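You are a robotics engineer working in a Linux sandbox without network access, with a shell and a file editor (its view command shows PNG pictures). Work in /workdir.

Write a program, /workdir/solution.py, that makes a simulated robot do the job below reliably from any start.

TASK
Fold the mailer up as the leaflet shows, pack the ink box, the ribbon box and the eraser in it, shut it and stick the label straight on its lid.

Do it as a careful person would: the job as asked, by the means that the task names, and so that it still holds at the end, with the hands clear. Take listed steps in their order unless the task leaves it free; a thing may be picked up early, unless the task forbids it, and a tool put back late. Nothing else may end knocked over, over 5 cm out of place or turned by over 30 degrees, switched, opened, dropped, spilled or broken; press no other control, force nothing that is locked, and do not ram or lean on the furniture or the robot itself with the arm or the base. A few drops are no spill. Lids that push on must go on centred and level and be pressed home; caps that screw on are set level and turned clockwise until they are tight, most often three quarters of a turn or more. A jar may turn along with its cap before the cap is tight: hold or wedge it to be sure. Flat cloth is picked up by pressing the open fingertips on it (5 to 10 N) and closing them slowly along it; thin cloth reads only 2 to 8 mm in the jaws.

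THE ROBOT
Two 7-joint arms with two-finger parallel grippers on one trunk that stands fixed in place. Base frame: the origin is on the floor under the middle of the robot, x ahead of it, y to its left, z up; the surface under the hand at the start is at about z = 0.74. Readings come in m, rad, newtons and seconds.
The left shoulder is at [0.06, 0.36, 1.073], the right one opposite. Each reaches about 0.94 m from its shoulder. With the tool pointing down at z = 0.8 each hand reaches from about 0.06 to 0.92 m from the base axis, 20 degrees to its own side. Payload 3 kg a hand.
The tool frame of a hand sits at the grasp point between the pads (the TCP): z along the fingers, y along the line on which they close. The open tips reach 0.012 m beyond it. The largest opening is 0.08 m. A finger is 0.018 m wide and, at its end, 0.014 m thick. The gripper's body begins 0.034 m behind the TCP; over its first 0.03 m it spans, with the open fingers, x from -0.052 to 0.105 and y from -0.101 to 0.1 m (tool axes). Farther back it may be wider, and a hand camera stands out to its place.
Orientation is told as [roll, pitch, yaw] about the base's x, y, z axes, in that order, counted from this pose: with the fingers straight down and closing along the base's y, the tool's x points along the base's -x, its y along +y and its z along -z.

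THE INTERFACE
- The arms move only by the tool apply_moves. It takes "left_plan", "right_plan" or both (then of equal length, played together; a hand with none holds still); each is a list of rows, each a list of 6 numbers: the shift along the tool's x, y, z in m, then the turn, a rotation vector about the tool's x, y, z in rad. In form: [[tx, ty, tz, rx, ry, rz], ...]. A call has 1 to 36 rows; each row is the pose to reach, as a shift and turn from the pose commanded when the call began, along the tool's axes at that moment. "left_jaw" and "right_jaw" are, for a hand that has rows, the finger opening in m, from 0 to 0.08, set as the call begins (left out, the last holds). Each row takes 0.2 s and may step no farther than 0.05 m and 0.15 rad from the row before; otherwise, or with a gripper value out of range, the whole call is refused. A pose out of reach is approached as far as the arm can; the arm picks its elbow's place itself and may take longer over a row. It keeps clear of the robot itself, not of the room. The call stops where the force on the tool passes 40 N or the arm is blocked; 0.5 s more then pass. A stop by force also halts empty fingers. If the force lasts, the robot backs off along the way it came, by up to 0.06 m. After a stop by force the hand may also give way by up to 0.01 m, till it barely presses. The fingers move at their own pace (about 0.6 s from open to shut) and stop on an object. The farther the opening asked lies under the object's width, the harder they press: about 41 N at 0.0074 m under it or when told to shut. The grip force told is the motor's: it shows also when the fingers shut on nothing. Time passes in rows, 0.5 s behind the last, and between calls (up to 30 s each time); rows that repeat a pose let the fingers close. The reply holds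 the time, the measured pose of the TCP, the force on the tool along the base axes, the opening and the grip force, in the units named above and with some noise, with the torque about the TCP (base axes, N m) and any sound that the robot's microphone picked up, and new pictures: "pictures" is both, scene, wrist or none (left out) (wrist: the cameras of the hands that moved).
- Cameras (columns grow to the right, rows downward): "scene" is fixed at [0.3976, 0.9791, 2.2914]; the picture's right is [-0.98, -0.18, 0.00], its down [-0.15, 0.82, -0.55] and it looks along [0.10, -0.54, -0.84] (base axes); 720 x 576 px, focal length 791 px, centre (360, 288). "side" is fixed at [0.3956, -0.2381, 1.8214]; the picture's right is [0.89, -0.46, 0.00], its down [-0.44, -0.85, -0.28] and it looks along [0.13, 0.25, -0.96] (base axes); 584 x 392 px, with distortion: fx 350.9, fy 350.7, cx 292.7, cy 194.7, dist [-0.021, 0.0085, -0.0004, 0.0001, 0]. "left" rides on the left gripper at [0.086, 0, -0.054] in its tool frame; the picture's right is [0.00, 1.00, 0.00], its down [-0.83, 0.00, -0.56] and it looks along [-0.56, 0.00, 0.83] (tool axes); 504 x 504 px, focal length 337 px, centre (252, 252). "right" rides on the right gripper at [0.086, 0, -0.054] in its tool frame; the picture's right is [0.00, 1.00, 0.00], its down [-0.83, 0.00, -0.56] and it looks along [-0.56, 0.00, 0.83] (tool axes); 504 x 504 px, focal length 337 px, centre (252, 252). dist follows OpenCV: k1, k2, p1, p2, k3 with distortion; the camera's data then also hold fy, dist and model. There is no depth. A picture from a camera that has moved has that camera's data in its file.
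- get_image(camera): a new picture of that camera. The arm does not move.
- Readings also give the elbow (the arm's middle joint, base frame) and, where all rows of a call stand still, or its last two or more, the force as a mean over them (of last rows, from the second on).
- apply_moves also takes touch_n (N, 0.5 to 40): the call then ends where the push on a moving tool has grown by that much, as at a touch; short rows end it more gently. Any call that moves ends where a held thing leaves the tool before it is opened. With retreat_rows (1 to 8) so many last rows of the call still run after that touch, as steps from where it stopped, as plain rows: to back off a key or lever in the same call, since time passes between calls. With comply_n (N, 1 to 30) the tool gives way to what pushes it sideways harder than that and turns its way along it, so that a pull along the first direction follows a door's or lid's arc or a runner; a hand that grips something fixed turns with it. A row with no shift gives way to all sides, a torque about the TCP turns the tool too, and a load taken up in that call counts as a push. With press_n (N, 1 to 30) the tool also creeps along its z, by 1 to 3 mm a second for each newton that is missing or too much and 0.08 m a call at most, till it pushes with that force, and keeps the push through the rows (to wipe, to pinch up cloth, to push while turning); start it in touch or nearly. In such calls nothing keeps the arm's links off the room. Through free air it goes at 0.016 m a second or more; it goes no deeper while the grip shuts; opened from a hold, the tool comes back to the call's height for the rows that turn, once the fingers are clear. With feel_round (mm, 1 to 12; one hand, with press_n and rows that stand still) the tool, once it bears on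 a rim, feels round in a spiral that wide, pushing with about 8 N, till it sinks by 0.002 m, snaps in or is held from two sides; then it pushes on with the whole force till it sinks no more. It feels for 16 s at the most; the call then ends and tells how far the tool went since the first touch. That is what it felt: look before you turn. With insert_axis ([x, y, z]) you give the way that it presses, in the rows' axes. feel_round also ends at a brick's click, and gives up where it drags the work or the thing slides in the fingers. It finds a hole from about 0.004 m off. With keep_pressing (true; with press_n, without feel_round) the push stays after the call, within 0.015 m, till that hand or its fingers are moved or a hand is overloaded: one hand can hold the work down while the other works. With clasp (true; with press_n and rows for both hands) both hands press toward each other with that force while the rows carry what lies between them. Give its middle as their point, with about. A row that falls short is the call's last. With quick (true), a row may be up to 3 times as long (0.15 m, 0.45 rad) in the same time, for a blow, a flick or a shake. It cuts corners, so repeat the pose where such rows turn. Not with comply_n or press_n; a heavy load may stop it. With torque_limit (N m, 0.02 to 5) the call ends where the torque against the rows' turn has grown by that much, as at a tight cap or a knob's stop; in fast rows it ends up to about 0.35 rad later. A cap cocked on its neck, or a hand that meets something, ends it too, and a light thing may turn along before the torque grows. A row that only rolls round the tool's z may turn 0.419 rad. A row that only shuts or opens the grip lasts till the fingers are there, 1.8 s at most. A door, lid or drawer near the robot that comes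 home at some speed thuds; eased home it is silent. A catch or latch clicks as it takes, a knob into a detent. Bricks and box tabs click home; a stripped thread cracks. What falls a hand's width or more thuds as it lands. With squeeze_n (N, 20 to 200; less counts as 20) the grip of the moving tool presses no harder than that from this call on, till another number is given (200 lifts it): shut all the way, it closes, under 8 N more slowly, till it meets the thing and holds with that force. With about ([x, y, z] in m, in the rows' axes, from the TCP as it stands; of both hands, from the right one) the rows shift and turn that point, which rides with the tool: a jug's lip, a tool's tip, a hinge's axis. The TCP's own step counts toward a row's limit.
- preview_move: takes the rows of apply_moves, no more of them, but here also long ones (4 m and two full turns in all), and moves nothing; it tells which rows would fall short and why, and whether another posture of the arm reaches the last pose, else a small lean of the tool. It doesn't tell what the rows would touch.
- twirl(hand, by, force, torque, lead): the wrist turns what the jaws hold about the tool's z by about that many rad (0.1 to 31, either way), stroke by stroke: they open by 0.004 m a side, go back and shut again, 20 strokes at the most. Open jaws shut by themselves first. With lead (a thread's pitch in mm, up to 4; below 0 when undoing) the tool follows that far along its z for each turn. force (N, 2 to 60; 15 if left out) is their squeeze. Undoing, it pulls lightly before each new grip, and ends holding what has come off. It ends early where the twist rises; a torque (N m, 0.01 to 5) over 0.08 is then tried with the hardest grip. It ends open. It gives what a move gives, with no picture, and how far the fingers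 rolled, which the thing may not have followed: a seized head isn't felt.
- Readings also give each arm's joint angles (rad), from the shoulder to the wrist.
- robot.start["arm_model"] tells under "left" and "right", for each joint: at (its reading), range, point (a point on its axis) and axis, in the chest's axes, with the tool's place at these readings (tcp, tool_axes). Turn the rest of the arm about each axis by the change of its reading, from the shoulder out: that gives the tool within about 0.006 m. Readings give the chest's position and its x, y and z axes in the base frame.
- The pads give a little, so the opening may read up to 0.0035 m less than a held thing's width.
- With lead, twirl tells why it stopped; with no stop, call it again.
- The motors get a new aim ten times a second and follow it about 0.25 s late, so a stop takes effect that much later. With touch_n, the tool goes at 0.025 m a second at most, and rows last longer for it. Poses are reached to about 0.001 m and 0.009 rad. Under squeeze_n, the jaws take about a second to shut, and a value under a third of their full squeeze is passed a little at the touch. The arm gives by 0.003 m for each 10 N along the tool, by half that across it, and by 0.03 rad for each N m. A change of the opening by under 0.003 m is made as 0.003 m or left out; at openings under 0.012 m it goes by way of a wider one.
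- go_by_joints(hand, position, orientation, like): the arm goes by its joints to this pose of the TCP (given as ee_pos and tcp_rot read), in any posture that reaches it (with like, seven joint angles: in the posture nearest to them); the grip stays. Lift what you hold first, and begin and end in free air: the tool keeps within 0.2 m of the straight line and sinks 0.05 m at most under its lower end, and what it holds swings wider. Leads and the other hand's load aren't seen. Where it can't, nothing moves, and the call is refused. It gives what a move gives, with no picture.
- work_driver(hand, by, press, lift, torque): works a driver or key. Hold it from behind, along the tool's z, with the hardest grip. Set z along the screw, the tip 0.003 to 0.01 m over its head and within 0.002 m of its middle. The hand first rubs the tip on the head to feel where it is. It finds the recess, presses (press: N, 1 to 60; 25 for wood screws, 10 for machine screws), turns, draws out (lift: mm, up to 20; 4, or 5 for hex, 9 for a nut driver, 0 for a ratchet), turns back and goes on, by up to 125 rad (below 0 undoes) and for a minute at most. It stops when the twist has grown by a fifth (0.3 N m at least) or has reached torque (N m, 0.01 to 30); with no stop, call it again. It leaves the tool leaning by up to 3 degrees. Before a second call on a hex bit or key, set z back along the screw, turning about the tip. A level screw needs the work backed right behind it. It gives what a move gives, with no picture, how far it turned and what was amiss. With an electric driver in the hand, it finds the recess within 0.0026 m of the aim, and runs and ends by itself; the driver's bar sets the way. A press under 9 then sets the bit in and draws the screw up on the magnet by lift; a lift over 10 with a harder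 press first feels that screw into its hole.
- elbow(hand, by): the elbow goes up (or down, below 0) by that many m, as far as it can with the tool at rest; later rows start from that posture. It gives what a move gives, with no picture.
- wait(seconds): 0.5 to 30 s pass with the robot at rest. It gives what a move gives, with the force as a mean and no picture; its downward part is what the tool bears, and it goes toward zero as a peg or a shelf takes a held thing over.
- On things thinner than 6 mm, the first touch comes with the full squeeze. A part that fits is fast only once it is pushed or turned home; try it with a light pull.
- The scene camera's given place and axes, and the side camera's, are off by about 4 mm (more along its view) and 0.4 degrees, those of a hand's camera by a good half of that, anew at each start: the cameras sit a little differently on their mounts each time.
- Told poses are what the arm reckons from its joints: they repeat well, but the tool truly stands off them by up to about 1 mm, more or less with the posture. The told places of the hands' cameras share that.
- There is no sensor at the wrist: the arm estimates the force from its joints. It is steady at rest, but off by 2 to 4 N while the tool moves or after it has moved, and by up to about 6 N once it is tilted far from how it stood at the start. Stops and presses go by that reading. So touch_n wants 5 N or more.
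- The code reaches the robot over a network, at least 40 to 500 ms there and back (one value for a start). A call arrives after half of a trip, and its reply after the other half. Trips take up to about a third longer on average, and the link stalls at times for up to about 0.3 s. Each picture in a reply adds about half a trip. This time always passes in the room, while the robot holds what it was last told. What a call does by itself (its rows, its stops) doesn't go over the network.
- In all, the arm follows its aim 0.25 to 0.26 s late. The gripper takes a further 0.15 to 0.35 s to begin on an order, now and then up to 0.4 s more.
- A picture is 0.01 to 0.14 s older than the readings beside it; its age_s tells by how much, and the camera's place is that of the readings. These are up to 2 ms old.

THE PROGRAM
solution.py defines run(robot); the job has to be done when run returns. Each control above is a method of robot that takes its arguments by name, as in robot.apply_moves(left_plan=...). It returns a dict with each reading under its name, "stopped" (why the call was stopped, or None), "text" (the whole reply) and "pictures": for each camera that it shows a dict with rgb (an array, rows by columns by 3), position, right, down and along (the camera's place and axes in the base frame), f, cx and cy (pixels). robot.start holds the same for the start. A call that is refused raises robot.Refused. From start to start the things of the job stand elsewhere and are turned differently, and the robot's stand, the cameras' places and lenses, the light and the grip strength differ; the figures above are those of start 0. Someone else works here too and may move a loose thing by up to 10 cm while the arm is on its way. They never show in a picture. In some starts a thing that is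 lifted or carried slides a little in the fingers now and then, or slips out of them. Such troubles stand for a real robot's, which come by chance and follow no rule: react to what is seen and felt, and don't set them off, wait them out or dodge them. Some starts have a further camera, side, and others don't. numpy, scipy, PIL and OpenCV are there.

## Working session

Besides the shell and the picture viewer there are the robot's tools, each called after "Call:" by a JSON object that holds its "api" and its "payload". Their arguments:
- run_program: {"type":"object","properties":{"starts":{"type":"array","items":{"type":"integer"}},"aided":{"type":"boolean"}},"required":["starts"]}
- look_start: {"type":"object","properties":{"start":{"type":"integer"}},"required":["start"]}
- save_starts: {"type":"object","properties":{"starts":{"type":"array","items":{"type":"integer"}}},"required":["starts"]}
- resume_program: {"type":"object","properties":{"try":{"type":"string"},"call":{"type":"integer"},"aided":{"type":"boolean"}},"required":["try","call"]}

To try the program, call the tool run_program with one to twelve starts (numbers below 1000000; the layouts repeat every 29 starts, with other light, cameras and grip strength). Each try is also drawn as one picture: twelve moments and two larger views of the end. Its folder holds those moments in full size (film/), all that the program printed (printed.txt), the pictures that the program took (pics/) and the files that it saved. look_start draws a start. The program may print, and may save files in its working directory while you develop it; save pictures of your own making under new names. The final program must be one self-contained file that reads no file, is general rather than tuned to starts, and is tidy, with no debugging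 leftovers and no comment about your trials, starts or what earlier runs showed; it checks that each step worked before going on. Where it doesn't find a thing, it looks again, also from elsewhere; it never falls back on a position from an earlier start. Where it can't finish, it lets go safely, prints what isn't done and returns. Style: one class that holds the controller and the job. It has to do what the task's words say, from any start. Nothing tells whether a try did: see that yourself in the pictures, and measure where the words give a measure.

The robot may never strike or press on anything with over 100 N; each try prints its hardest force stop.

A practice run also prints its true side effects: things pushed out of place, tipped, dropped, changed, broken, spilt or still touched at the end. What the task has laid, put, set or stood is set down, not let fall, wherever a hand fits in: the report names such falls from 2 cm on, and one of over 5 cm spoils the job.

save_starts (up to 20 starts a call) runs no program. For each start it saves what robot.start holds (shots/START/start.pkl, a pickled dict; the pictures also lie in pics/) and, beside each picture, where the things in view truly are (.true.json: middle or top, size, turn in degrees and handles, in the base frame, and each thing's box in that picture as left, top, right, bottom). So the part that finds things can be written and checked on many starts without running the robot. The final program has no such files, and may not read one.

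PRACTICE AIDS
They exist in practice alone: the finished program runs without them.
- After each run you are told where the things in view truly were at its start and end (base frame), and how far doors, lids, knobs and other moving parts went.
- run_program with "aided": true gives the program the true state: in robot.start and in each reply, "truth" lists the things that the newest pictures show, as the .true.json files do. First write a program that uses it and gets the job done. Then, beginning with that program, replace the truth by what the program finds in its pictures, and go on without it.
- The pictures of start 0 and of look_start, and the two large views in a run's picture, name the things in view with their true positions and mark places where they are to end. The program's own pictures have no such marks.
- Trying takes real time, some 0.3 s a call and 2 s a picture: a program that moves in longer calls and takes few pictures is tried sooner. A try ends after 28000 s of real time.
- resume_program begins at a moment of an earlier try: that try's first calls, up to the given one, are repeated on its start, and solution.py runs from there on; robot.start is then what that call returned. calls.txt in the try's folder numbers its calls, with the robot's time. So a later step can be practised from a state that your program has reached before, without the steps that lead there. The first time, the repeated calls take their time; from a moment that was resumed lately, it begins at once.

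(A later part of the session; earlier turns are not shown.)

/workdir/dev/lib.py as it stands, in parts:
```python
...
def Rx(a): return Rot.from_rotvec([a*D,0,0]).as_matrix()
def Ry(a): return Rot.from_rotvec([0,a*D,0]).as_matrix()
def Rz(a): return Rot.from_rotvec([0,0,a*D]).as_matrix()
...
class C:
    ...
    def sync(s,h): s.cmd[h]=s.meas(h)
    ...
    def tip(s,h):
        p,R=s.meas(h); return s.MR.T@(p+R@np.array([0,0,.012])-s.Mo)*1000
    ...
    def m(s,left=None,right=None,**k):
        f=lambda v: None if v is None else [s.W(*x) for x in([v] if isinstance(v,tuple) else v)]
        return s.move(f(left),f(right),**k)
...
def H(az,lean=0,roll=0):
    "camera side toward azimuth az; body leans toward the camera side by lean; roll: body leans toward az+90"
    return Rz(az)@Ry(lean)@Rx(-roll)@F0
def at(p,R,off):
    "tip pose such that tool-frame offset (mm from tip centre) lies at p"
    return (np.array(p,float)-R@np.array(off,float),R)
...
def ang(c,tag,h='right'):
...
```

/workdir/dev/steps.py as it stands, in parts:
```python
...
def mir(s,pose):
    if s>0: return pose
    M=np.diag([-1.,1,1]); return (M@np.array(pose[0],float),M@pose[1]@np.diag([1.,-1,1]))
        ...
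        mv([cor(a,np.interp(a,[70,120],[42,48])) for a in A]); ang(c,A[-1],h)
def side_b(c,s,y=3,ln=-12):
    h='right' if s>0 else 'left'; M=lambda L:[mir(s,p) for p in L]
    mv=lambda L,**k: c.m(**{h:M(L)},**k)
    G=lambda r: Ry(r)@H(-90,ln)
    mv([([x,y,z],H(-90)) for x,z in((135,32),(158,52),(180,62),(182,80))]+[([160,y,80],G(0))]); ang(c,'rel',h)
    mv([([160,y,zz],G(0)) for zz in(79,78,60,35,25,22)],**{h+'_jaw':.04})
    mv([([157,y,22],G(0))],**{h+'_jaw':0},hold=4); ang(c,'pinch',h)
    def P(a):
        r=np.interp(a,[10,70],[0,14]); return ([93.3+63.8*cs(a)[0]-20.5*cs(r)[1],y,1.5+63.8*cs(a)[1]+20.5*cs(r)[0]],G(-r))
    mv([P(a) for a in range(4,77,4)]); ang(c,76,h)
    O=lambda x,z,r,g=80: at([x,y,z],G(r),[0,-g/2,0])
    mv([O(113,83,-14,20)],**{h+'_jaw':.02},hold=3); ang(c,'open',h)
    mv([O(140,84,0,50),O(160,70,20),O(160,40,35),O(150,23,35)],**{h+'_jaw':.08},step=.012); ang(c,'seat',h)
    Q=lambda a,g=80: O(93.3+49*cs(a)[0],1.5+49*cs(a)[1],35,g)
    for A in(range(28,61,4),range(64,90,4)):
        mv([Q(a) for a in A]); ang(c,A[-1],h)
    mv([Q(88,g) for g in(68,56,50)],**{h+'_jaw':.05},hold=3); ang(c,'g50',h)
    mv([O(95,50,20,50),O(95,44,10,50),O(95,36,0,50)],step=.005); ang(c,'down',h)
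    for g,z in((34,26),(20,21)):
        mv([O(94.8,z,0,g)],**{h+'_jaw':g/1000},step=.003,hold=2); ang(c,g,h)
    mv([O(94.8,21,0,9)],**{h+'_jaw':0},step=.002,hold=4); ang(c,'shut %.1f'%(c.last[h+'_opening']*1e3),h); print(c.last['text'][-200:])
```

```bash
cd /workdir
python - <<'E'
s=open('dev/steps.py').read()
i=s.index("    mv([O(95,50,20,50),O(95,44,10,50)")
s=s[:i]+'''    G=lambda r: Ry(r)@H(-90,-6)
    mv([O(95,44,30,46),O(95,30,26,46),O(95,16,24,46),O(95,11,24,46)],**{h+'_jaw':.046},step=.005,hold=2); ang(c,'seat',h)
def side_c(c,s,y=-15):
    h='right' if s>0 else 'left'; o='left' if s>0 else 'right'; M=lambda L:[mir(s,p) for p in L]
    mv=lambda L,**k: c.m(**{h:M(L)},**k); mo=lambda L,**k: c.m(**{o:M(L)},**k)
    G=lambda r: Ry(r)@H(-90,-6); O=lambda x,z,r,g=46: at([x,y,z],G(r),[0,-g/2,0])
    R=H(180,8); p=c.tip(o)*[s,1,1]
    mo([(p+[0,1.5,0],Rx(-3)@R)],hold=2)
    mv([O(94,9,22)],step=.002,turn=.03,hold=2); ang(c,'drag',h)
    mo([(p,R)],**{o+'_jaw':.045},hold=3); mo([([-66,-55,75],R),([-120,-55,90],R)]); c.sync(o); ang(c,'free',h)
    R=H(90,35)
    mo([([-230,0,130],H(170,8)),([-230,140,130],H(120,15)),([-85,160,85],R),([-85,115,46],R)],**{o+'_jaw':.08},hold=0)
    mo([([-85,66,46],R)],step=.006,hold=2); ang(c,'B',o)
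def side_d(c,s,y=-15):
    h='right' if s>0 else 'left'; M=lambda L:[mir(s,p) for p in L]
    mv=lambda L,**k: c.m(**{h:M(L)},**k)
    G=lambda r: Ry(r)@H(-90,-6); O=lambda x,z,r,g=46: at([x,y,z],G(r),[0,-g/2,0])
    for z,r in((8,17),(7,11),(6,5),(5,0)):
        mv([O(94.5,z,r)],step=.002,turn=.03,hold=2); ang(c,f'{z} {r}',h)
    for g in(30,18,9):
        mv([O(94.8,9,0,g)],**{h+'_jaw':g/1000},step=.003,hold=3); ang(c,'%d %.1f'%(g,c.last[h+'_opening']*1e3),h)
    print([l for l in c.last['text'].split('\\n') if not re.match(r'(clock|left|right|chest)[_: ]',l)])
    mv([O(94.8,20,0,9)],**{h+'_jaw':0.03},hold=4); ang(c,'open',h)
'''
s=s.replace("def side_b(c,s,y=3,ln=-12)","def side_b(c,s,y=-15,ln=-12)")
s=s.replace("mv([([x,y,z],H(-90)) for x,z in((135,32),(158,52),(180,62),(182,80))]+[([160,y,80],G(0))]); ang(c,'rel',h)","mv([([x,0,z],H(-90)) for x,z in((135,32),(158,52),(180,62),(182,80))]+[([160,y,80],G(0))])")
s=s.replace("hold=4); ang(c,'pinch',h)","hold=4)").replace("hold=3); ang(c,'open',h)\n    mv([O(140","hold=3)\n    mv([O(140").replace("""    for A in(range(28,61,4),range(64,90,4)):
        mv([Q(a) for a in A]); ang(c,A[-1],h)""","    mv([Q(a) for a in range(28,90,4)]); ang(c,88,h)").replace("hold=3); ang(c,'g50',h)","hold=3)")
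open('dev/steps.py','w').write(s)
E
cat > solution.py <<'E'
import sys; sys.path.insert(0,'/workdir/dev')
from steps import *
def run(robot):
    c=C(robot); c.Mo=np.array([.4548,-.0145,.74]); c.MR=Rz(-84.4)
    side_b(c,1); side_c(c,1); side_d(c,1)
E
```

```text
(no output)
```

Call:
{"api": "resume_program", "payload": {"try": "042_start16", "call": 115, "aided": true}}

```text
start 16: the program ran to its end; ended at 296 s after 19 calls; force stops 1, the hardest at 42 N; side effects: mo box back is still touched; mo box right inner is still touched; mo box right roll is still touched; picture: runs/050_start16/film.png
truly, at the start (base frame, m): mailer middle [0.454, -0.014, 0.741], turned -85.0 degrees; ink box middle [0.584, 0.256, 0.749], turned -146.0 degrees; mailer inside top [0.458, -0.014, 0.743], turned -85.0 degrees; ribbon box middle [0.611, 0.391, 0.748], turned 67.0 degrees; eraser middle [0.57, -0.343, 0.748], turned -16.0 degrees; label middle [0.652, -0.262, 0.799], turned -79.0 degrees; label feeder middle [0.689, -0.254, 0.775], turned -79.0 degrees; mailer right lid wing middle [0.621, -0.103, 0.741], turned to 0.0 degrees (shut 90.0, open 0.0); mailer right back ear middle [0.542, -0.12, 0.741], turned to 0.0 degrees (shut 90.0, open 0.0); mailer right inner wall middle [0.469, -0.198, 0.741], turned to -0.0 degrees (shut 90.0, open 0.0); mailer left lid wing middle [0.604, 0.101, 0.741], turned to 0.0 degrees (shut 90.0, open 0.0); mailer right wall top middle [0.467, -0.168, 0.741], turned to -0.0 degrees (shut 90.0, open 0.0); leaflet middle [0.882, -0.057, 0.873], turned -95.0 degrees; mailer left back ear middle [0.523, 0.104, 0.741], turned to 0.0 degrees (shut 90.0, open 0.0); mailer right outer wall middle [0.464, -0.136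, 0.741], turned to -0.0 degrees (shut 90.0, open 0.0); mailer left inner wall middle [0.439, 0.17, 0.741], turned to -0.0 degrees (shut 90.0, open 0.0)
truly, at the end (base frame, m): mailer middle [0.455, -0.011, 0.742], turned -80.0 degrees; ink box middle [0.584, 0.256, 0.749], turned -146.0 degrees; mailer inside top [0.459, -0.01, 0.743], turned -80.0 degrees; ribbon box middle [0.611, 0.391, 0.748], turned 67.0 degrees; eraser middle [0.57, -0.343, 0.748], turned -16.0 degrees; label middle [0.652, -0.262, 0.799], turned -79.0 degrees; mailer right inner wall middle [0.468, -0.083, 0.782], turned to 98.5 degrees (shut 90.0, open 0.0); mailer right outer wall middle [0.471, -0.103, 0.77], turned to 88.0 degrees (shut 90.0, open 0.0); mailer right front ear middle [0.43, -0.107, 0.775], turned to 88.5 degrees (shut 90.0, open 0.0); mailer right wall top middle [0.471, -0.102, 0.801], turned to 45.3 degrees (shut 90.0, open 0.0); mailer right back ear middle [0.505, -0.093, 0.773], turned to 88.9 degrees (shut 90.0, open 0.0); mailer left back ear middle [0.473, 0.09, 0.773], turned to 74.3 degrees (shut 90.0, open 0.0); mailer left lid wing middle [0.497, 0.101, 0.848], turned to -0.0 degrees (shut 90.0, open 0.0); mailer back wall middle [0.511, -0.001, 0.77], turned to 78.4 degrees (shut 90.0, open 0.0); mailer front wall middle [0.393, -0.022, 0.768], turned to 67.2 degrees (shut 90.0, open 0.0); mailer lid middle [0.515, 0.0, 0.847], turned to 13.4 degrees (shut 90.0, open 0.0)
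truly, parts that move: mailer right lid wing turns from 90 (shut) to 0 (open) degrees: 0 at the start, 0 to 0 on the way, -0 at the end; mailer right back ear turns from 90 (shut) to 0 (open) degrees: 0 at the start, 0 to 103 on the way, 88.9 at the end; mailer right inner wall turns from 90 (shut) to 0 (open) degrees: -0 at the start, -0 to 154.5 on the way, 98.5 at the end; mailer left lid wing turns from 90 (shut) to 0 (open) degrees: 0 at the start, 0 to 0 on the way, -0 at the end; mailer right wall top turns from 90 (shut) to 0 (open) degrees: -0 at the start, -1.5 to 56.1 on the way, 45.3 at the end; mailer left back ear turns from 90 (shut) to 0 (open) degrees: 0 at the start, 0 to 74.4 on the way, 74.3 at the end; mailer right outer wall turns from 90 (shut) to 0 (open) degrees: -0 at the start, -0 to 91.4 on the way, 88 at the end; mailer left inner wall turns from 90 (shut) to 0 (open) degrees: -0 at the start, -0 to 0.4 on the way, 0.4 at the end
[4] 76 [103 -15  82] [ 4 -1 -1] M(-1,4,2 y-84 t0) F=89 Lbe=74 Lfe=76 Rbe=81 Rfe=88 Ri=30 Ro=76 Rt=-2  q -0.4 0.9 0.8 ez 1.34
[6] seat [116 -15  46] [-1 -1  0] M(-0,3,2 y-84 t0) F=89 Lbe=74 Lfe=76 Rbe=74 Rfe=83 Ri=77 Ro=35 Rt=1  q 0.2 0.4 -0.2 ez 1.29
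[7] 88 [ 62 -15  73] [ 5 -1 -1] M(-0,3,2 y-84 t0) F=89 Lbe=74 Lfe=76 Rbe=90 Rfe=90 Ri=77 Ro=90 Rt=2  q 0.3 0.4 -0.1 ez 1.3
[9] seat [ 73 -14  26] [ 0 -2 21] M(-1,3,1 y-84 t0) B=59 F=89 Lbe=74 Lfe=76 Lo=1 Rbe=88 Rfe=89 Ri=126 Ro=88 Rt=5  q 0.2 0.2 0.0 ez 1.31
[11] drag [ 73 -13  25] [ 3 -4 23] M(-1,3,1 y-84 t0) B=59 F=92 Lbe=74 Lfe=76 Lo=1 Rbe=90 Rfe=90 Ri=127 Ro=90 Rt=3  q 0.2 0.2 0.1 ez 1.31
[13] free [ 72 -13  25] [ 1 -4 24] M(-1,3,2 y-84 t0) B=59 F=71 Lbe=74 Lfe=76 Lo=1 Rbe=91 Rfe=92 Ri=126 Ro=91 Rt=3  q 0.2 0.2 0.1 ez 1.31
[15] B [-85  67  46] [ 2  1 -4] M(-1,3,1 y-84 t0) B=85 F=70 Lbe=74 Lo=1 Rbe=90 Rfe=90 Ri=126 Ro=90 Rt=4  q 0.6 1.3 -3.0 ez 1.25
[16] 8 17 [ 74 -12  24] [ 6 -2 26] M(-1,3,1 y-84 t0) B=85 F=70 Lbe=74 Lo=1 Rbe=102 Rfe=93 Ri=120 Ro=91 Rt=13  q 0.2 0.2 0.2 ez 1.32
[17] 7 11 [ 73 -12  20] [ 8 -5 27] M(-1,3,1 y-83 t0) B=85 F=68 Lbe=74 Lo=1 Rbe=103 Rfe=97 Ri=82 Ro=91 Rt=56 lid=17  q 0.1 0.3 0.3 ez 1.32
[18] 6 5 [ 72 -11  19] [11 -2 30] M(-7,4,1 y-83 t0) B=85 F=68 Lbe=74 Rbe=100 Rfe=96 Ri=89 Ro=91 Rt=55 lid=14  q -0.0 0.3 0.4 ez 1.32
[19] !! [ 72 -10  20] [0 0 5] M(-3,1,1 y-80 t0) B=78 F=67 Lbe=74 Rbe=89 Rfe=89 Ri=98 Ro=88 Rt=45 lid=13 STOP in row 5 (right hand): the force on the tool passed its limit at 42 N (the readings are from q -0.1 0.3 0.5 ez 1.32
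```

```bash
cd /workdir; python - <<'E'
s=open('dev/steps.py').read()
s=s.replace("O(95,16,24,46),O(95,11,24,46)],**{h+'_jaw':.046},step=.005,hold=2); ang(c,'seat',h)","O(94,21,24,46)],**{h+'_jaw':.046},step=.005,hold=3); ang(c,'seat',h)")
s=s.replace("""    mv([O(94,9,22)],step=.002,turn=.03,hold=2); ang(c,'drag',h)""","""    mv([O(94,14,24)],step=.002,turn=.03,hold=2); ang(c,'press',h)
    mv([O(94,14,18)],step=.002,turn=.03,hold=2); ang(c,'drag',h)""")
s=s.replace("for z,r in((8,17),(7,11),(6,5),(5,0)):","for z,r in((12,12),(11,6),(10,0),(9,-3)):").replace("O(94.8,9,0,g)","O(94.8,12,0,g)")
open('dev/steps.py','w').write(s)
E
cat > solution.py <<'E'
import sys; sys.path.insert(0,'/workdir/dev')
from steps import *
def run(robot):
    c=C(robot); c.Mo=np.array([.4548,-.0145,.74]); c.MR=Rz(-84.4)
    G=lambda r: Ry(r)@H(-90,-6); O=lambda x,z,r,g=46: at([x,-15,z],G(r),[0,-g/2,0])
    c.m(right=[O(95,44,30,46),O(95,30,26,46),O(94,21,24,46)],right_jaw=.046,step=.005,hold=3); ang(c,'seat')
    side_c(c,1); side_d(c,1)
E
```

```text
(no output)
```

Call:
{"api": "resume_program", "payload": {"try": "050_start16", "call": 123, "aided": true}}

```text
start 16: the program ran to its end; ended at 305 s after 16 calls; force stops 0; side effects: mo box back is still touched; mo box right side is still touched; mo box right inner is still touched; mo box flap is still touched; mo box right roll is still touched; picture: runs/051_start16/film.png
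truly, at the start (base frame, m): mailer middle [0.454, -0.014, 0.741], turned -85.0 degrees; ink box middle [0.584, 0.256, 0.749], turned -146.0 degrees; mailer inside top [0.458, -0.014, 0.743], turned -85.0 degrees; ribbon box middle [0.611, 0.391, 0.748], turned 67.0 degrees; eraser middle [0.57, -0.343, 0.748], turned -16.0 degrees; label middle [0.652, -0.262, 0.799], turned -79.0 degrees; label feeder middle [0.689, -0.254, 0.775], turned -79.0 degrees; mailer right lid wing middle [0.621, -0.103, 0.741], turned to 0.0 degrees (shut 90.0, open 0.0); mailer right back ear middle [0.542, -0.12, 0.741], turned to 0.0 degrees (shut 90.0, open 0.0); mailer right inner wall middle [0.469, -0.198, 0.741], turned to -0.0 degrees (shut 90.0, open 0.0); mailer left lid wing middle [0.604, 0.101, 0.741], turned to 0.0 degrees (shut 90.0, open 0.0); mailer right wall top middle [0.467, -0.168, 0.741], turned to -0.0 degrees (shut 90.0, open 0.0); leaflet middle [0.882, -0.057, 0.873], turned -95.0 degrees; mailer left back ear middle [0.523, 0.104, 0.741], turned to 0.0 degrees (shut 90.0, open 0.0); mailer right outer wall middle [0.464, -0.136, 0.741], turned to -0.0 degrees (shut 90.0, open 0.0); mailer left inner wall middle [0.439, 0.17, 0.741], turned to -0.0 degrees (shut 90.0, open 0.0)
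truly, at the end (base frame, m): mailer middle [0.457, -0.025, 0.741], turned -83.0 degrees; ink box middle [0.584, 0.256, 0.749], turned -146.0 degrees; mailer inside top [0.461, -0.025, 0.743], turned -83.0 degrees; ribbon box middle [0.611, 0.391, 0.748], turned 67.0 degrees; eraser middle [0.57, -0.343, 0.748], turned -16.0 degrees; label middle [0.652, -0.262, 0.799], turned -79.0 degrees; mailer right inner wall middle [0.466, -0.101, 0.78], turned to 117.1 degrees (shut 90.0, open 0.0); mailer right outer wall middle [0.468, -0.118, 0.77], turned to 89.6 degrees (shut 90.0, open 0.0); mailer right front ear middle [0.428, -0.12, 0.775], turned to 89.3 degrees (shut 90.0, open 0.0); mailer right wall top middle [0.468, -0.117, 0.801], turned to 33.3 degrees (shut 90.0, open 0.0); mailer left back ear middle [0.479, 0.074, 0.771], turned to 74.2 degrees (shut 90.0, open 0.0); mailer right back ear middle [0.501, -0.111, 0.771], turned to 89.4 degrees (shut 90.0, open 0.0); mailer left lid wing middle [0.498, 0.083, 0.848], turned to -0.0 degrees (shut 90.0, open 0.0); mailer front wall middle [0.396, -0.033, 0.768], turned to 68.8 degrees (shut 90.0, open 0.0); mailer left outer wall middle [0.442, 0.096, 0.742], turned to 0.1 degrees (shut 90.0, open 0.0); mailer back wall middle [0.512, -0.019, 0.77], turned to 82.3 degrees (shut 90.0, open 0.0)
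truly, parts that move: mailer right lid wing turns from 90 (shut) to 0 (open) degrees: 0 at the start, 0 to 0 on the way, -0 at the end; mailer right back ear turns from 90 (shut) to 0 (open) degrees: 0 at the start, 0 to 97.1 on the way, 89.4 at the end; mailer right inner wall turns from 90 (shut) to 0 (open) degrees: -0 at the start, -0 to 154.5 on the way, 117.1 at the end; mailer left lid wing turns from 90 (shut) to 0 (open) degrees: 0 at the start, 0 to 0 on the way, -0 at the end; mailer right wall top turns from 90 (shut) to 0 (open) degrees: -0 at the start, -1.5 to 40.1 on the way, 33.3 at the end; mailer left back ear turns from 90 (shut) to 0 (open) degrees: 0 at the start, 0 to 74.4 on the way, 74.2 at the end; mailer right outer wall turns from 90 (shut) to 0 (open) degrees: -0 at the start, -0 to 91.4 on the way, 89.6 at the end; mailer left inner wall turns from 90 (shut) to 0 (open) degrees: -0 at the start, -0 to 0.4 on the way, 0.4 at the end
[1] seat [ 73 -15  30] [2 0 2] M(-1,3,2 y-84 t0) B=59 F=89 Lbe=74 Lfe=76 Lo=1 Rbe=89 Rfe=89 Ri=121 Ro=89 Rt=5  q 0.2 0.2 0.0 ez 1.31
[3] press [ 73 -15  26] [ 2 -1 10] M(-1,3,1 y-84 t0) B=59 F=92 Lbe=74 Lfe=76 Lo=1 Rbe=89 Rfe=90 Ri=125 Ro=90 Rt=5  q 0.2 0.2 0.0 ez 1.3
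[4] drag [ 74 -14  24] [ 7 -3 11] M(-1,3,1 y-84 t0) B=59 F=92 Lbe=74 Lfe=76 Lo=1 Rbe=90 Rfe=92 Ri=122 Ro=91 Rt=12  q 0.1 0.2 0.2 ez 1.31
[6] free [ 72 -14  25] [ 0  0 11] M(-3,4,1 y-84 t0) B=59 F=70 Lbe=74 Lfe=76 Rbe=92 Rfe=93 Ri=125 Ro=91 Rt=8  q 0.1 0.2 0.2 ez 1.31
[8] B [-85  67  46] [ 1  2 -5] M(-3,3,1 y-83 t0) B=84 F=70 Lbe=74 Rbe=94 Rfe=91 Ri=126 Ro=91 Rt=7 lid=18  q 0.6 1.3 -3.0 ez 1.25
[9] 12 12 [ 72 -13  23] [ 3  1 17] M(-6,2,1 y-83 t0) B=84 F=69 Lbe=74 Rbe=97 Rfe=92 Ri=127 Ro=91 Rt=12 lid=18  q 0.1 0.3 0.3 ez 1.32
[10] 11 6 [ 72 -12  21] [ 5 -1 23] M(-9,2,1 y-82 t0) B=84 F=69 Lbe=74 Rbe=96 Rfe=92 Ri=123 Ro=91 Rt=20 lid=16  q -0.0 0.3 0.4 ez 1.32
[11] 10 0 [ 72 -12  21] [ 6 -3 26] M(-10,2,1 y-82 t0) B=84 F=69 Lbe=74 Rbe=96 Rfe=93 Ri=117 Ro=91 Rt=30 lid=13  q -0.1 0.4 0.6 ez 1.32
[12] 9 -3 [ 72 -11  20] [ 9 -2 32] M(-10,2,1 y-82 t0) B=84 F=69 Lbe=74 Rbe=97 Rfe=94 Ri=112 Ro=91 Rt=37 lid=12  q -0.2 0.4 0.6 ez 1.32
[13] 30 32.8 [ 76 -12  20] [-5  2 19] M(-5,-0,4 y-81 t1) B=80 F=69 Lbe=74 Rbe=89 Rfe=89 Ri=112 Ro=89 Rt=40 lid=13  q -0.1 0.4 0.6 ez 1.32
[14] 18 30.0 [ 81 -13  20] [-7  0 18] M(-0,1,5 y-82 t2) B=81 F=69 Lbe=74 Rbe=89 Rfe=89 Ri=114 Ro=89 Rt=40 lid=14  q -0.1 0.4 0.6 ez 1.32
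[15] 9 29.6 [ 85 -13  20] [-9 -2 20] M(4,2,5 y-82 t2) B=82 F=69 Lbe=74 Rbe=89 Rfe=89 Ri=114 Ro=89 Rt=40  q -0.1 0.4 0.5 ez 1.33
[]
[16] open [ 90 -15  21] [-2 -2  2] M(11,1,1 y-83 t0) B=82 F=69 Lbe=74 Rbe=89 Rfe=89 Ri=117 Ro=90 Rt=33  q -0.1 0.4 0.5 ez 1.33
```

```bash
cd /workdir
python - <<'E'
s=open('dev/steps.py').read()
i=s.index("def side_c")
s=s[:i]+'''def side_c(c,s,y=-15):
    h='right' if s>0 else 'left'; o='left' if s>0 else 'right'; M=lambda L:[mir(s,p) for p in L]
    mv=lambda L,**k: c.m(**{h:M(L)},**k); mo=lambda L,**k: c.m(**{o:M(L)},**k)
    K=lambda x,z,r: at([x,y,z],Ry(r)@H(-90,-6),[0,0,-47])
    R=H(180,8); p=c.tip(o)*[s,1,1]
    mv([K(92,66,24)],step=.002,hold=1)
    mo([(p+[0,4.5,0],R)],**{o+'_jaw':.012},hold=3); c.sync(o); ang(c,'prop',h)
    mv([K(91,62.5,23),K(86,62.5,21)],step=.0015,turn=.03,hold=2); ang(c,'drag',h)
    mo([(p,R)],**{o+'_jaw':.045},hold=1); mo([([-66,-55,75],R),([-120,-55,90],R)]); ang(c,'free',h)
    R=H(90,35)
    mo([([-230,0,130],H(170,8)),([-230,140,130],H(120,15)),([-85,160,85],R),([-85,115,46],R)],**{o+'_jaw':.08},hold=0)
    mo([([-85,66,46],R)],step=.006,hold=2); ang(c,'B',o)
def side_d(c,s,y=-15):
    h='right' if s>0 else 'left'; M=lambda L:[mir(s,p) for p in L]
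    mv=lambda L,**k: c.m(**{h:M(L)},**k)
    K=lambda x,z,r: at([x,y,z],Ry(r)@H(-90,-6),[0,0,-47])
    for x,z,r in((83,62,10),(80,61,0),(77,59,0),(75,57.5,0)):
        mv([K(x,z,r)],step=.0015,turn=.04,hold=2); ang(c,f'{z} {r}',h)
    for g in(30,18,9):
        mv([K(75,57.5,0)],**{h+'_jaw':g/1000},hold=3); ang(c,'%d %.1f'%(g,c.last[h+'_opening']*1e3),h)
    print([l for l in c.last['text'].split('\\n') if not re.match(r'(clock|left|right|chest)[_: ]',l)])
    mv([K(75,70,0)],**{h+'_jaw':0.03},hold=4); ang(c,'open',h)
'''
open('dev/steps.py','w').write(s)
E
cat > solution.py <<'E'
import sys; sys.path.insert(0,'/workdir/dev')
from steps import *
def run(robot):
    c=C(robot); c.Mo=np.array([.4548,-.0145,.74]); c.MR=Rz(-84.4)
    side_c(c,1); side_d(c,1)
E
```

```text
(no output)
```

Call:
{"api": "resume_program", "payload": {"try": "051_start16", "call": 124, "aided": true}}

```text
start 16: the program ran to its end; ended at 305 s after 15 calls; force stops 0; side effects: mo box back is still touched; mo box right side is still touched; mo box right inner is still touched; picture: runs/052_start16/film.png
truly, at the start (base frame, m): mailer middle [0.454, -0.014, 0.741], turned -85.0 degrees; ink box middle [0.584, 0.256, 0.749], turned -146.0 degrees; mailer inside top [0.458, -0.014, 0.743], turned -85.0 degrees; ribbon box middle [0.611, 0.391, 0.748], turned 67.0 degrees; eraser middle [0.57, -0.343, 0.748], turned -16.0 degrees; label middle [0.652, -0.262, 0.799], turned -79.0 degrees; label feeder middle [0.689, -0.254, 0.775], turned -79.0 degrees; mailer right lid wing middle [0.621, -0.103, 0.741], turned to 0.0 degrees (shut 90.0, open 0.0); mailer right back ear middle [0.542, -0.12, 0.741], turned to 0.0 degrees (shut 90.0, open 0.0);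 mailer right inner wall middle [0.469, -0.198, 0.741], turned to -0.0 degrees (shut 90.0, open 0.0); mailer left lid wing middle [0.604, 0.101, 0.741], turned to 0.0 degrees (shut 90.0, open 0.0); mailer right wall top middle [0.467, -0.168, 0.741], turned to -0.0 degrees (shut 90.0, open 0.0); leaflet middle [0.882, -0.057, 0.873], turned -95.0 degrees; mailer left back ear middle [0.523, 0.104, 0.741], turned to 0.0 degrees (shut 90.0, open 0.0); mailer right outer wall middle [0.464, -0.136, 0.741], turned to -0.0 degrees (shut 90.0, open 0.0); mailer left inner wall middle [0.439, 0.17, 0.741], turned to -0.0 degrees (shut 90.0, open 0.0)
truly, at the end (base frame, m): mailer middle [0.453, -0.011, 0.742], turned -83.0 degrees; ink box middle [0.584, 0.256, 0.749], turned -146.0 degrees; mailer inside top [0.457, -0.01, 0.743], turned -83.0 degrees; ribbon box middle [0.611, 0.391, 0.748], turned 67.0 degrees; eraser middle [0.57, -0.343, 0.748], turned -16.0 degrees; label middle [0.652, -0.262, 0.799], turned -79.0 degrees; mailer right inner wall middle [0.462, -0.086, 0.781], turned to 118.2 degrees (shut 90.0, open 0.0); mailer right front ear middle [0.425, -0.105, 0.775], turned to 89.4 degrees (shut 90.0, open 0.0); mailer right outer wall middle [0.465, -0.104, 0.771], turned to 89.7 degrees (shut 90.0, open 0.0); mailer right wall top middle [0.464, -0.102, 0.802], turned to 31.9 degrees (shut 90.0, open 0.0); mailer left back ear middle [0.476, 0.089, 0.772], turned to 74.3 degrees (shut 90.0, open 0.0); mailer right back ear middle [0.498, -0.096, 0.773], turned to 89.4 degrees (shut 90.0, open 0.0); mailer left lid wing middle [0.498, 0.099, 0.848], turned to 1.0 degrees (shut 90.0, open 0.0); mailer back wall middle [0.509, -0.004, 0.77], turned to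 79.1 degrees (shut 90.0, open 0.0); mailer front wall middle [0.393, -0.018, 0.768], turned to 70.9 degrees (shut 90.0, open 0.0); mailer lid middle [0.511, -0.003, 0.848], turned to 15.1 degrees (shut 90.0, open 0.0)
truly, parts that move: mailer right lid wing turns from 90 (shut) to 0 (open) degrees: 0 at the start, 0 to 0 on the way, -0 at the end; mailer right back ear turns from 90 (shut) to 0 (open) degrees: 0 at the start, 0 to 100.1 on the way, 89.4 at the end; mailer right inner wall turns from 90 (shut) to 0 (open) degrees: -0 at the start, -0 to 125.2 on the way, 118.2 at the end; mailer left lid wing turns from 90 (shut) to 0 (open) degrees: 0 at the start, 0 to 1 on the way, 1 at the end; mailer right wall top turns from 90 (shut) to 0 (open) degrees: -0 at the start, -0 to 42.2 on the way, 31.9 at the end; mailer left back ear turns from 90 (shut) to 0 (open) degrees: 0 at the start, 0 to 74.4 on the way, 74.3 at the end; mailer right outer wall turns from 90 (shut) to 0 (open) degrees: -0 at the start, -0 to 91.7 on the way, 89.7 at the end; mailer left inner wall turns from 90 (shut) to 0 (open) degrees: -0 at the start, -0 to -0 on the way, -0 at the end
[2] prop [ 73 -18  26] [ 1  1 10] M(-1,4,2 y-85 t0) B=59 F=83 Lbe=74 Lfe=76 Rbe=89 Rfe=89 Ri=125 Ro=89 Rt=5  q 0.2 0.2 0.0 ez 1.3
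[3] drag [ 70 -18  25] [ 6  0 17] M(-3,5,1 y-85 t0) B=59 F=82 Lbe=74 Lfe=76 Rbe=93 Rfe=101 Ri=122 Ro=92 Rt=8  q 0.2 0.2 0.1 ez 1.31
[5] free [ 70 -18  25] [ 5  0 17] M(-3,5,1 y-85 t0) B=59 F=82 Lbe=74 Lfe=76 Rbe=93 Rfe=101 Ri=122 Ro=92 Rt=8  q 0.2 0.2 0.1 ez 1.31
[7] B [-86  67  45] [ 0  2 -4] M(-4,2,1 y-83 t0) B=83 F=72 Lbe=74 Lw=1 Rbe=100 Rfe=94 Ri=124 Ro=92 Rt=7 lid=18  q 0.6 1.3 -3.0 ez 1.25
[8] 62 10 [ 76 -18  22] [ 5 -2 19] M(-4,2,1 y-83 t0) B=83 F=70 Lbe=74 Lw=1 Rbe=96 Rfe=92 Ri=124 Ro=91 Rt=17 lid=18  q 0.1 0.3 0.3 ez 1.32
[9] 61 0 [ 78 -18  20] [-1  0 17] M(-3,1,1 y-83 t0) B=82 F=71 Lbe=74 Lw=1 Rbe=93 Rfe=92 Ri=119 Ro=91 Rt=28 lid=15  q -0.1 0.4 0.5 ez 1.33
[10] 59 0 [ 77 -17  21] [ 5 -2 23] M(-3,1,1 y-83 t0) B=82 F=71 Lbe=74 Lw=1 Rbe=97 Rfe=94 Ri=114 Ro=91 Rt=32 lid=15  q -0.1 0.4 0.5 ez 1.33
[11] 57.5 0 [ 76 -17  20] [ 7 -1 26] M(-3,1,1 y-83 t0) B=82 F=71 Lbe=74 Lw=1 Rbe=99 Rfe=96 Ri=107 Ro=92 Rt=39 lid=15  q -0.1 0.4 0.6 ez 1.33
[12] 30 32.4 [ 74 -17  20] [ 3  1 23] M(-4,1,1 y-83 t0) B=82 F=71 Lbe=74 Lw=1 Rbe=96 Rfe=94 Ri=109 Ro=91 Rt=42 lid=15  q -0.1 0.4 0.6 ez 1.32
[13] 18 29.3 [ 76 -17  20] [ 8 -1 25] M(-4,1,1 y-83 t0) B=83 F=71 Lbe=74 Lw=1 Rbe=89 Rfe=89 Ri=112 Ro=89 Rt=42 lid=15  q -0.1 0.4 0.6 ez 1.33
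[14] 9 29.3 [ 76 -17  20] [ 7  0 25] M(-4,2,1 y-83 t0) B=83 F=71 Lbe=74 Lw=1 Rbe=89 Rfe=89 Ri=112 Ro=89 Rt=42 lid=15  q -0.1 0.4 0.6 ez 1.33
[]
[15] open [ 76 -20  23] [0 0 2] M(-4,-1,2 y-83 t0) B=79 F=71 Lbe=74 Lw=1 Rbe=89 Rfe=89 Ri=118 Ro=90 Rt=32 lid=15  q -0.1 0.4 0.5 ez 1.33
```

```bash
cd /workdir; sed -i "s/mo(\[(p+\[0,4.5,0\],R)\]/mo([(p+[0,10.5,0],R)]/; s/K(91,62.5,23),K(86,62.5,21)/K(91,62,23),K(85,61.5,21)/; s/((83,62,10),(80,61,0),(77,59,0),(75,57.5,0))/((81,60.5,10),(76,59.5,0),(73,58,0),(71,57,0))/; s/K(75,57.5,0)/K(71,57,0)/; s/K(75,70,0)/K(72,70,0)/" dev/steps.py
```

```text
(no output)
```

Call:
{"api": "resume_program", "payload": {"try": "051_start16", "call": 124, "aided": true}}

```text
start 16: the program ran to its end; ended at 306 s after 15 calls; force stops 0; side effects: mo box back is still touched; mo box right side is still touched; mo box right inner is still touched; picture: runs/053_start16/film.png
truly, at the start (base frame, m): mailer middle [0.454, -0.014, 0.741], turned -85.0 degrees; ink box middle [0.584, 0.256, 0.749], turned -146.0 degrees; mailer inside top [0.458, -0.014, 0.743], turned -85.0 degrees; ribbon box middle [0.611, 0.391, 0.748], turned 67.0 degrees; eraser middle [0.57, -0.343, 0.748], turned -16.0 degrees; label middle [0.652, -0.262, 0.799], turned -79.0 degrees; label feeder middle [0.689, -0.254, 0.775], turned -79.0 degrees; mailer right lid wing middle [0.621, -0.103, 0.741], turned to 0.0 degrees (shut 90.0, open 0.0); mailer right back ear middle [0.542, -0.12, 0.741], turned to 0.0 degrees (shut 90.0, open 0.0); mailer right inner wall middle [0.469, -0.198, 0.741], turned to -0.0 degrees (shut 90.0, open 0.0); mailer left lid wing middle [0.604, 0.101, 0.741], turned to 0.0 degrees (shut 90.0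, open 0.0); mailer right wall top middle [0.467, -0.168, 0.741], turned to -0.0 degrees (shut 90.0, open 0.0); leaflet middle [0.882, -0.057, 0.873], turned -95.0 degrees; mailer left back ear middle [0.523, 0.104, 0.741], turned to 0.0 degrees (shut 90.0, open 0.0); mailer right outer wall middle [0.464, -0.136, 0.741], turned to -0.0 degrees (shut 90.0, open 0.0); mailer left inner wall middle [0.439, 0.17, 0.741], turned to -0.0 degrees (shut 90.0, open 0.0)
truly, at the end (base frame, m): mailer middle [0.454, -0.008, 0.742], turned -83.0 degrees; ink box middle [0.584, 0.256, 0.749], turned -146.0 degrees; mailer inside top [0.458, -0.007, 0.744], turned -83.0 degrees; ribbon box middle [0.611, 0.391, 0.748], turned 67.0 degrees; eraser middle [0.57, -0.343, 0.748], turned -16.0 degrees; label middle [0.652, -0.262, 0.799], turned -79.0 degrees; mailer right inner wall middle [0.462, -0.083, 0.782], turned to 118.8 degrees (shut 90.0, open 0.0); mailer right front ear middle [0.424, -0.102, 0.777], turned to 89.4 degrees (shut 90.0, open 0.0); mailer right outer wall middle [0.464, -0.1, 0.772], turned to 89.8 degrees (shut 90.0, open 0.0); mailer right wall top middle [0.464, -0.098, 0.803], turned to 31.6 degrees (shut 90.0, open 0.0); mailer left back ear middle [0.476, 0.092, 0.771], turned to 74.2 degrees (shut 90.0, open 0.0); mailer right back ear middle [0.497, -0.093, 0.773], turned to 89.4 degrees (shut 90.0, open 0.0); mailer left lid wing middle [0.496, 0.102, 0.848], turned to 0.9 degrees (shut 90.0, open 0.0); mailer back wall middle [0.509, -0.001, 0.771], turned to 81.6 degrees (shut 90.0, open 0.0); mailer front wall middle [0.392, -0.015, 0.769], turned to 68.8 degrees (shut 90.0, open 0.0); mailer lid middle [0.508, 0.0, 0.849], turned to 13.7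 degrees (shut 90.0, open 0.0)
truly, parts that move: mailer right lid wing turns from 90 (shut) to 0 (open) degrees: 0 at the start, 0 to 0 on the way, -0 at the end; mailer right back ear turns from 90 (shut) to 0 (open) degrees: 0 at the start, 0 to 97.9 on the way, 89.4 at the end; mailer right inner wall turns from 90 (shut) to 0 (open) degrees: -0 at the start, -0 to 125.3 on the way, 118.8 at the end; mailer left lid wing turns from 90 (shut) to 0 (open) degrees: 0 at the start, 0 to 0.9 on the way, 0.9 at the end; mailer right wall top turns from 90 (shut) to 0 (open) degrees: -0 at the start, -0 to 41.7 on the way, 31.6 at the end; mailer left back ear turns from 90 (shut) to 0 (open) degrees: 0 at the start, 0 to 74.4 on the way, 74.2 at the end; mailer right outer wall turns from 90 (shut) to 0 (open) degrees: -0 at the start, -0 to 91.5 on the way, 89.8 at the end; mailer left inner wall turns from 90 (shut) to 0 (open) degrees: -0 at the start, -0 to -0 on the way, -0 at the end
[2] prop [ 73 -19  26] [1 1 9] M(-1,6,2 y-87 t0) B=59 F=87 Lbe=74 Lfe=76 Rbe=90 Rfe=90 Ri=125 Ro=90 Rt=5  q 0.2 0.2 0.0 ez 1.31
[3] drag [ 70 -17  25] [ 6  0 20] M(-3,8,1 y-87 t0) B=59 F=86 Lbe=74 Lfe=76 Rbe=92 Rfe=103 Ri=120 Ro=91 Rt=11  q 0.2 0.2 0.1 ez 1.31
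[5] free [ 70 -17  25] [ 4  0 20] M(-4,8,1 y-87 t0) B=59 F=85 Lbe=74 Lfe=76 Rbe=92 Rfe=103 Ri=120 Ro=91 Rt=12  q 0.2 0.2 0.1 ez 1.31
[7] B [-86  66  46] [ 0  2 -4] M(-5,3,1 y-84 t0) B=86 F=70 Lbe=74 Lw=1 Rbe=95 Rfe=91 Ri=122 Ro=91 Rt=10 lid=18  q 0.6 1.3 -3.0 ez 1.25
[8] 60.5 10 [ 73 -18  22] [ 6  0 19] M(-7,3,1 y-84 t0) B=86 F=69 Lbe=74 Lw=1 Rbe=97 Rfe=91 Ri=125 Ro=91 Rt=17 lid=17  q 0.0 0.3 0.3 ez 1.32
[9] 59.5 0 [ 76 -17  21] [ 3  2 18] M(-7,2,1 y-84 t0) B=86 F=69 Lbe=74 Lw=1 Rbe=93 Rfe=91 Ri=121 Ro=91 Rt=26 lid=12  q -0.1 0.4 0.6 ez 1.33
[10] 58 0 [ 74 -17  20] [ 8  1 24] M(-8,2,1 y-84 t0) B=85 F=69 Lbe=74 Lw=1 Rbe=98 Rfe=93 Ri=114 Ro=91 Rt=34 lid=12  q -0.1 0.4 0.6 ez 1.32
[11] 57 0 [ 72 -17  20] [ 7  2 23] M(-10,2,1 y-83 t0) B=85 F=69 Lbe=74 Lw=1 Rbe=98 Rfe=94 Ri=109 Ro=91 Rt=38 lid=12  q -0.1 0.4 0.6 ez 1.32
[12] 30 32.0 [ 70 -17  20] [ 3  2 22] M(-8,1,1 y-83 t0) B=84 F=69 Lbe=74 Lw=1 Rbe=92 Rfe=92 Ri=111 Ro=90 Rt=40 lid=13  q -0.1 0.4 0.6 ez 1.32
[13] 18 29.3 [ 71 -17  20] [ 6  2 19] M(-9,2,1 y-83 t0) B=84 F=69 Lbe=74 Lw=1 Rbe=89 Rfe=89 Ri=113 Ro=89 Rt=42 lid=13  q -0.1 0.4 0.6 ez 1.32
[14] 9 28.9 [ 71 -17  20] [ 5 -1 28] M(-9,2,1 y-83 t0) B=85 F=69 Lbe=74 Lw=1 Rbe=89 Rfe=89 Ri=113 Ro=89 Rt=42 lid=13  q -0.1 0.4 0.6 ez 1.32
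[]
[15] open [ 72 -20  23] [-1  0  0] M(-7,-0,2 y-83 t1) B=82 F=69 Lbe=74 Lo=1 Lw=1 Rbe=89 Rfe=89 Ri=119 Ro=90 Rt=32 lid=14  q -0.1 0.4 0.6 ez 1.33
```

```bash
cd /workdir; python - <<'E'
s=open('dev/steps.py').read()
i=s.index("    mv([K(92,66,24)],step=.002,hold=1)"); j=s.index("    mo([(p,R)],**{o+'_jaw':.045},hold=1)")
s=s[:i]+'''    mo([(p+[0,1.5,0],Rx(-3)@R)],hold=1)
    mv([K(92,66,24),K(91,62,23),K(88,61.5,22)],step=.0015,turn=.03,hold=2); ang(c,'drag',h)
    mo([(p+[0,1.5,0],Rx(-3)@R)],**{o+'_jaw':.02},hold=2); c.sync(o); ang(c,'open',h)
    mv([K(85,61.5,21)],step=.0015,turn=.03,hold=2); ang(c,'drag',h)
'''+s[j:]
s=s.replace("mo([([-85,66,46],R)]","mo([([-85,70,46],R)]").replace("((81,60.5,10),(76,59.5,0),(73,58,0),(71,57,0))","((79,60.5,10),(70,59,0),(67,57.5,0),(65,56,0))").replace("K(71,57,0)","K(65,56,0)").replace("K(72,70,0)","K(66,70,0)")
open('dev/steps.py','w').write(s)
E
```

```text
(no output)
```

Call:
{"api": "resume_program", "payload": {"try": "051_start16", "call": 124, "aided": true}}

```text
start 16: the program ran to its end; ended at 308 s after 16 calls; force stops 0; side effects: mo box right side is still touched; mo box right inner is still touched; picture: runs/054_start16/film.png
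truly, at the start (base frame, m): mailer middle [0.454, -0.014, 0.741], turned -85.0 degrees; ink box middle [0.584, 0.256, 0.749], turned -146.0 degrees; mailer inside top [0.458, -0.014, 0.743], turned -85.0 degrees; ribbon box middle [0.611, 0.391, 0.748], turned 67.0 degrees; eraser middle [0.57, -0.343, 0.748], turned -16.0 degrees; label middle [0.652, -0.262, 0.799], turned -79.0 degrees; label feeder middle [0.689, -0.254, 0.775], turned -79.0 degrees; mailer right lid wing middle [0.621, -0.103, 0.741], turned to 0.0 degrees (shut 90.0, open 0.0); mailer right back ear middle [0.542, -0.12, 0.741], turned to 0.0 degrees (shut 90.0, open 0.0); mailer right inner wall middle [0.469, -0.198, 0.741], turned to -0.0 degrees (shut 90.0, open 0.0); mailer left lid wing middle [0.604, 0.101, 0.741], turned to 0.0 degrees (shut 90.0, open 0.0); mailer right wall top middle [0.467, -0.168, 0.741], turned to -0.0 degrees (shut 90.0, open 0.0); leaflet middle [0.882, -0.057, 0.873], turned -95.0 degrees; mailer left back ear middle [0.523, 0.104, 0.741], turned to 0.0 degrees (shut 90.0, open 0.0); mailer right outer wall middle [0.464, -0.136, 0.741], turned to -0.0 degrees (shut 90.0, open 0.0); mailer left inner wall middle [0.439, 0.17, 0.741], turned to -0.0 degrees (shut 90.0, open 0.0)
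truly, at the end (base frame, m): mailer middle [0.455, 0.0, 0.742], turned -84.0 degrees; ink box middle [0.584, 0.256, 0.749], turned -146.0 degrees; mailer inside top [0.459, 0.0, 0.744], turned -84.0 degrees; ribbon box middle [0.611, 0.391, 0.748], turned 67.0 degrees; eraser middle [0.57, -0.343, 0.748], turned -16.0 degrees; label middle [0.652, -0.262, 0.799], turned -79.0 degrees; mailer right front ear middle [0.429, -0.093, 0.774], turned to 89.1 degrees (shut 90.0, open 0.0); mailer right inner wall middle [0.462, -0.076, 0.779], turned to 96.7 degrees (shut 90.0, open 0.0); mailer right outer wall middle [0.464, -0.093, 0.771], turned to 88.5 degrees (shut 90.0, open 0.0); mailer right wall top middle [0.464, -0.091, 0.802], turned to 57.3 degrees (shut 90.0, open 0.0); mailer left back ear middle [0.481, 0.099, 0.772], turned to 74.3 degrees (shut 90.0, open 0.0); mailer right back ear middle [0.498, -0.086, 0.774], turned to 89.1 degrees (shut 90.0, open 0.0); mailer left lid wing middle [0.502, 0.109, 0.847], turned to -0.0 degrees (shut 90.0, open 0.0); mailer back wall middle [0.512, 0.006, 0.77], turned to 78.7 degrees (shut 90.0, open 0.0); mailer front wall middle [0.398, -0.005, 0.77], turned to 78.7 degrees (shut 90.0, open 0.0); mailer lid middle [0.512, 0.006, 0.848], turned to 16.9 degrees (shut 90.0, open 0.0)
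truly, parts that move: mailer right lid wing turns from 90 (shut) to 0 (open) degrees: 0 at the start, 0 to 0 on the way, -0 at the end; mailer right back ear turns from 90 (shut) to 0 (open) degrees: 0 at the start, 0 to 95.1 on the way, 89.1 at the end; mailer right inner wall turns from 90 (shut) to 0 (open) degrees: -0 at the start, -0 to 126.1 on the way, 96.7 at the end; mailer left lid wing turns from 90 (shut) to 0 (open) degrees: 0 at the start, 0 to 0 on the way, -0 at the end; mailer right wall top turns from 90 (shut) to 0 (open) degrees: -0 at the start, -0 to 76.5 on the way, 57.3 at the end; mailer left back ear turns from 90 (shut) to 0 (open) degrees: 0 at the start, 0 to 74.4 on the way, 74.3 at the end; mailer right outer wall turns from 90 (shut) to 0 (open) degrees: -0 at the start, -0 to 90.8 on the way, 88.5 at the end; mailer left inner wall turns from 90 (shut) to 0 (open) degrees: -0 at the start, -0 to -0 on the way, -0 at the end
[2] drag [ 73 -17  25] [ 9 -2 21] M(-1,3,1 y-84 t0) B=59 F=92 Lbe=74 Lfe=76 Lo=1 Rbe=90 Rfe=92 Ri=119 Ro=90 Rt=12  q 0.2 0.2 0.1 ez 1.31
[3] open [ 72 -18  25] [ 6 -2 21] M(-2,3,1 y-84 t0) B=59 F=92 Lbe=74 Lfe=76 Lo=1 Rbe=90 Rfe=93 Ri=119 Ro=90 Rt=12  q 0.2 0.2 0.1 ez 1.31
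[4] drag [ 70 -18  25] [ 6 -1 20] M(-4,3,1 y-84 t0) B=59 F=91 Lbe=74 Lfe=76 Rbe=91 Rfe=98 Ri=120 Ro=91 Rt=11  q 0.2 0.2 0.1 ez 1.31
[6] free [ 70 -18  25] [ 5 -1 20] M(-4,3,1 y-84 t0) B=59 F=91 Lbe=74 Lfe=76 Rbe=91 Rfe=98 Ri=120 Ro=91 Rt=11  q 0.2 0.2 0.1 ez 1.31
[8] B [-84  70  40] [ 2  2 -3] M(-5,3,1 y-84 t0) B=80 F=90 Lbe=74 Rbe=92 Rfe=98 Ri=121 Ro=91 Rt=11 lid=18  q 0.6 1.3 -3.0 ez 1.25
[9] 60.5 10 [ 72 -17  22] [ 6  1 19] M(-9,2,1 y-83 t0) B=80 F=89 Lbe=74 Rbe=92 Rfe=99 Ri=126 Ro=91 Rt=16 lid=17  q 0.1 0.3 0.3 ez 1.32
[10] 59 0 [ 70 -17  19] [ 4  1 19] M(-13,2,1 y-83 t0) B=79 F=88 Lbe=74 Rbe=92 Rfe=97 Ri=95 Ro=91 Rt=56 lid=17  q -0.1 0.4 0.6 ez 1.32
[11] 57.5 0 [ 68 -17  18] [ 6  2 20] M(-14,2,1 y-83 t0) B=80 F=88 Lbe=74 Rbe=94 Rfe=98 Ri=83 Ro=91 Rt=67 lid=17  q -0.1 0.4 0.6 ez 1.32
[12] 56 0 [ 65 -17  17] [ 7  2 22] M(-16,2,1 y-83 t0) B=80 F=87 Lbe=74 Rbe=95 Rfe=98 Ri=77 Ro=91 Rt=72 lid=17  q -0.1 0.4 0.6 ez 1.32
[13] 30 29.6 [ 65 -17  17] [ 6  2 20] M(-16,2,1 y-83 t0) B=80 F=87 Lbe=74 Rbe=95 Rfe=96 Ri=84 Ro=91 Rt=74 lid=17  q -0.1 0.4 0.6 ez 1.32
[14] 18 21.5 [ 66 -17  17] [ 8  0 23] M(-18,4,2 y-84 t0) B=81 F=81 Lbe=74 Rbe=89 Rfe=89 Ri=90 Ro=89 Rt=76 lid=17  q -0.1 0.4 0.6 ez 1.32
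[15] 9 17.5 [ 66 -18  17] [ 7  0 22] M(-21,4,6 y-85 t3) B=81 F=81 Lbe=74 Rbe=89 Rfe=89 Ri=94 Ro=89 Rt=76 lid=17  q -0.1 0.4 0.6 ez 1.32
[]
[16] open [ 66 -20  23] [ 0  2 -1] M(-14,2,2 y-84 t0) B=79 F=79 Lbe=74 Rbe=89 Rfe=89 Ri=97 Ro=88 Rt=57 lid=17  q -0.1 0.4 0.6 ez 1.33
```

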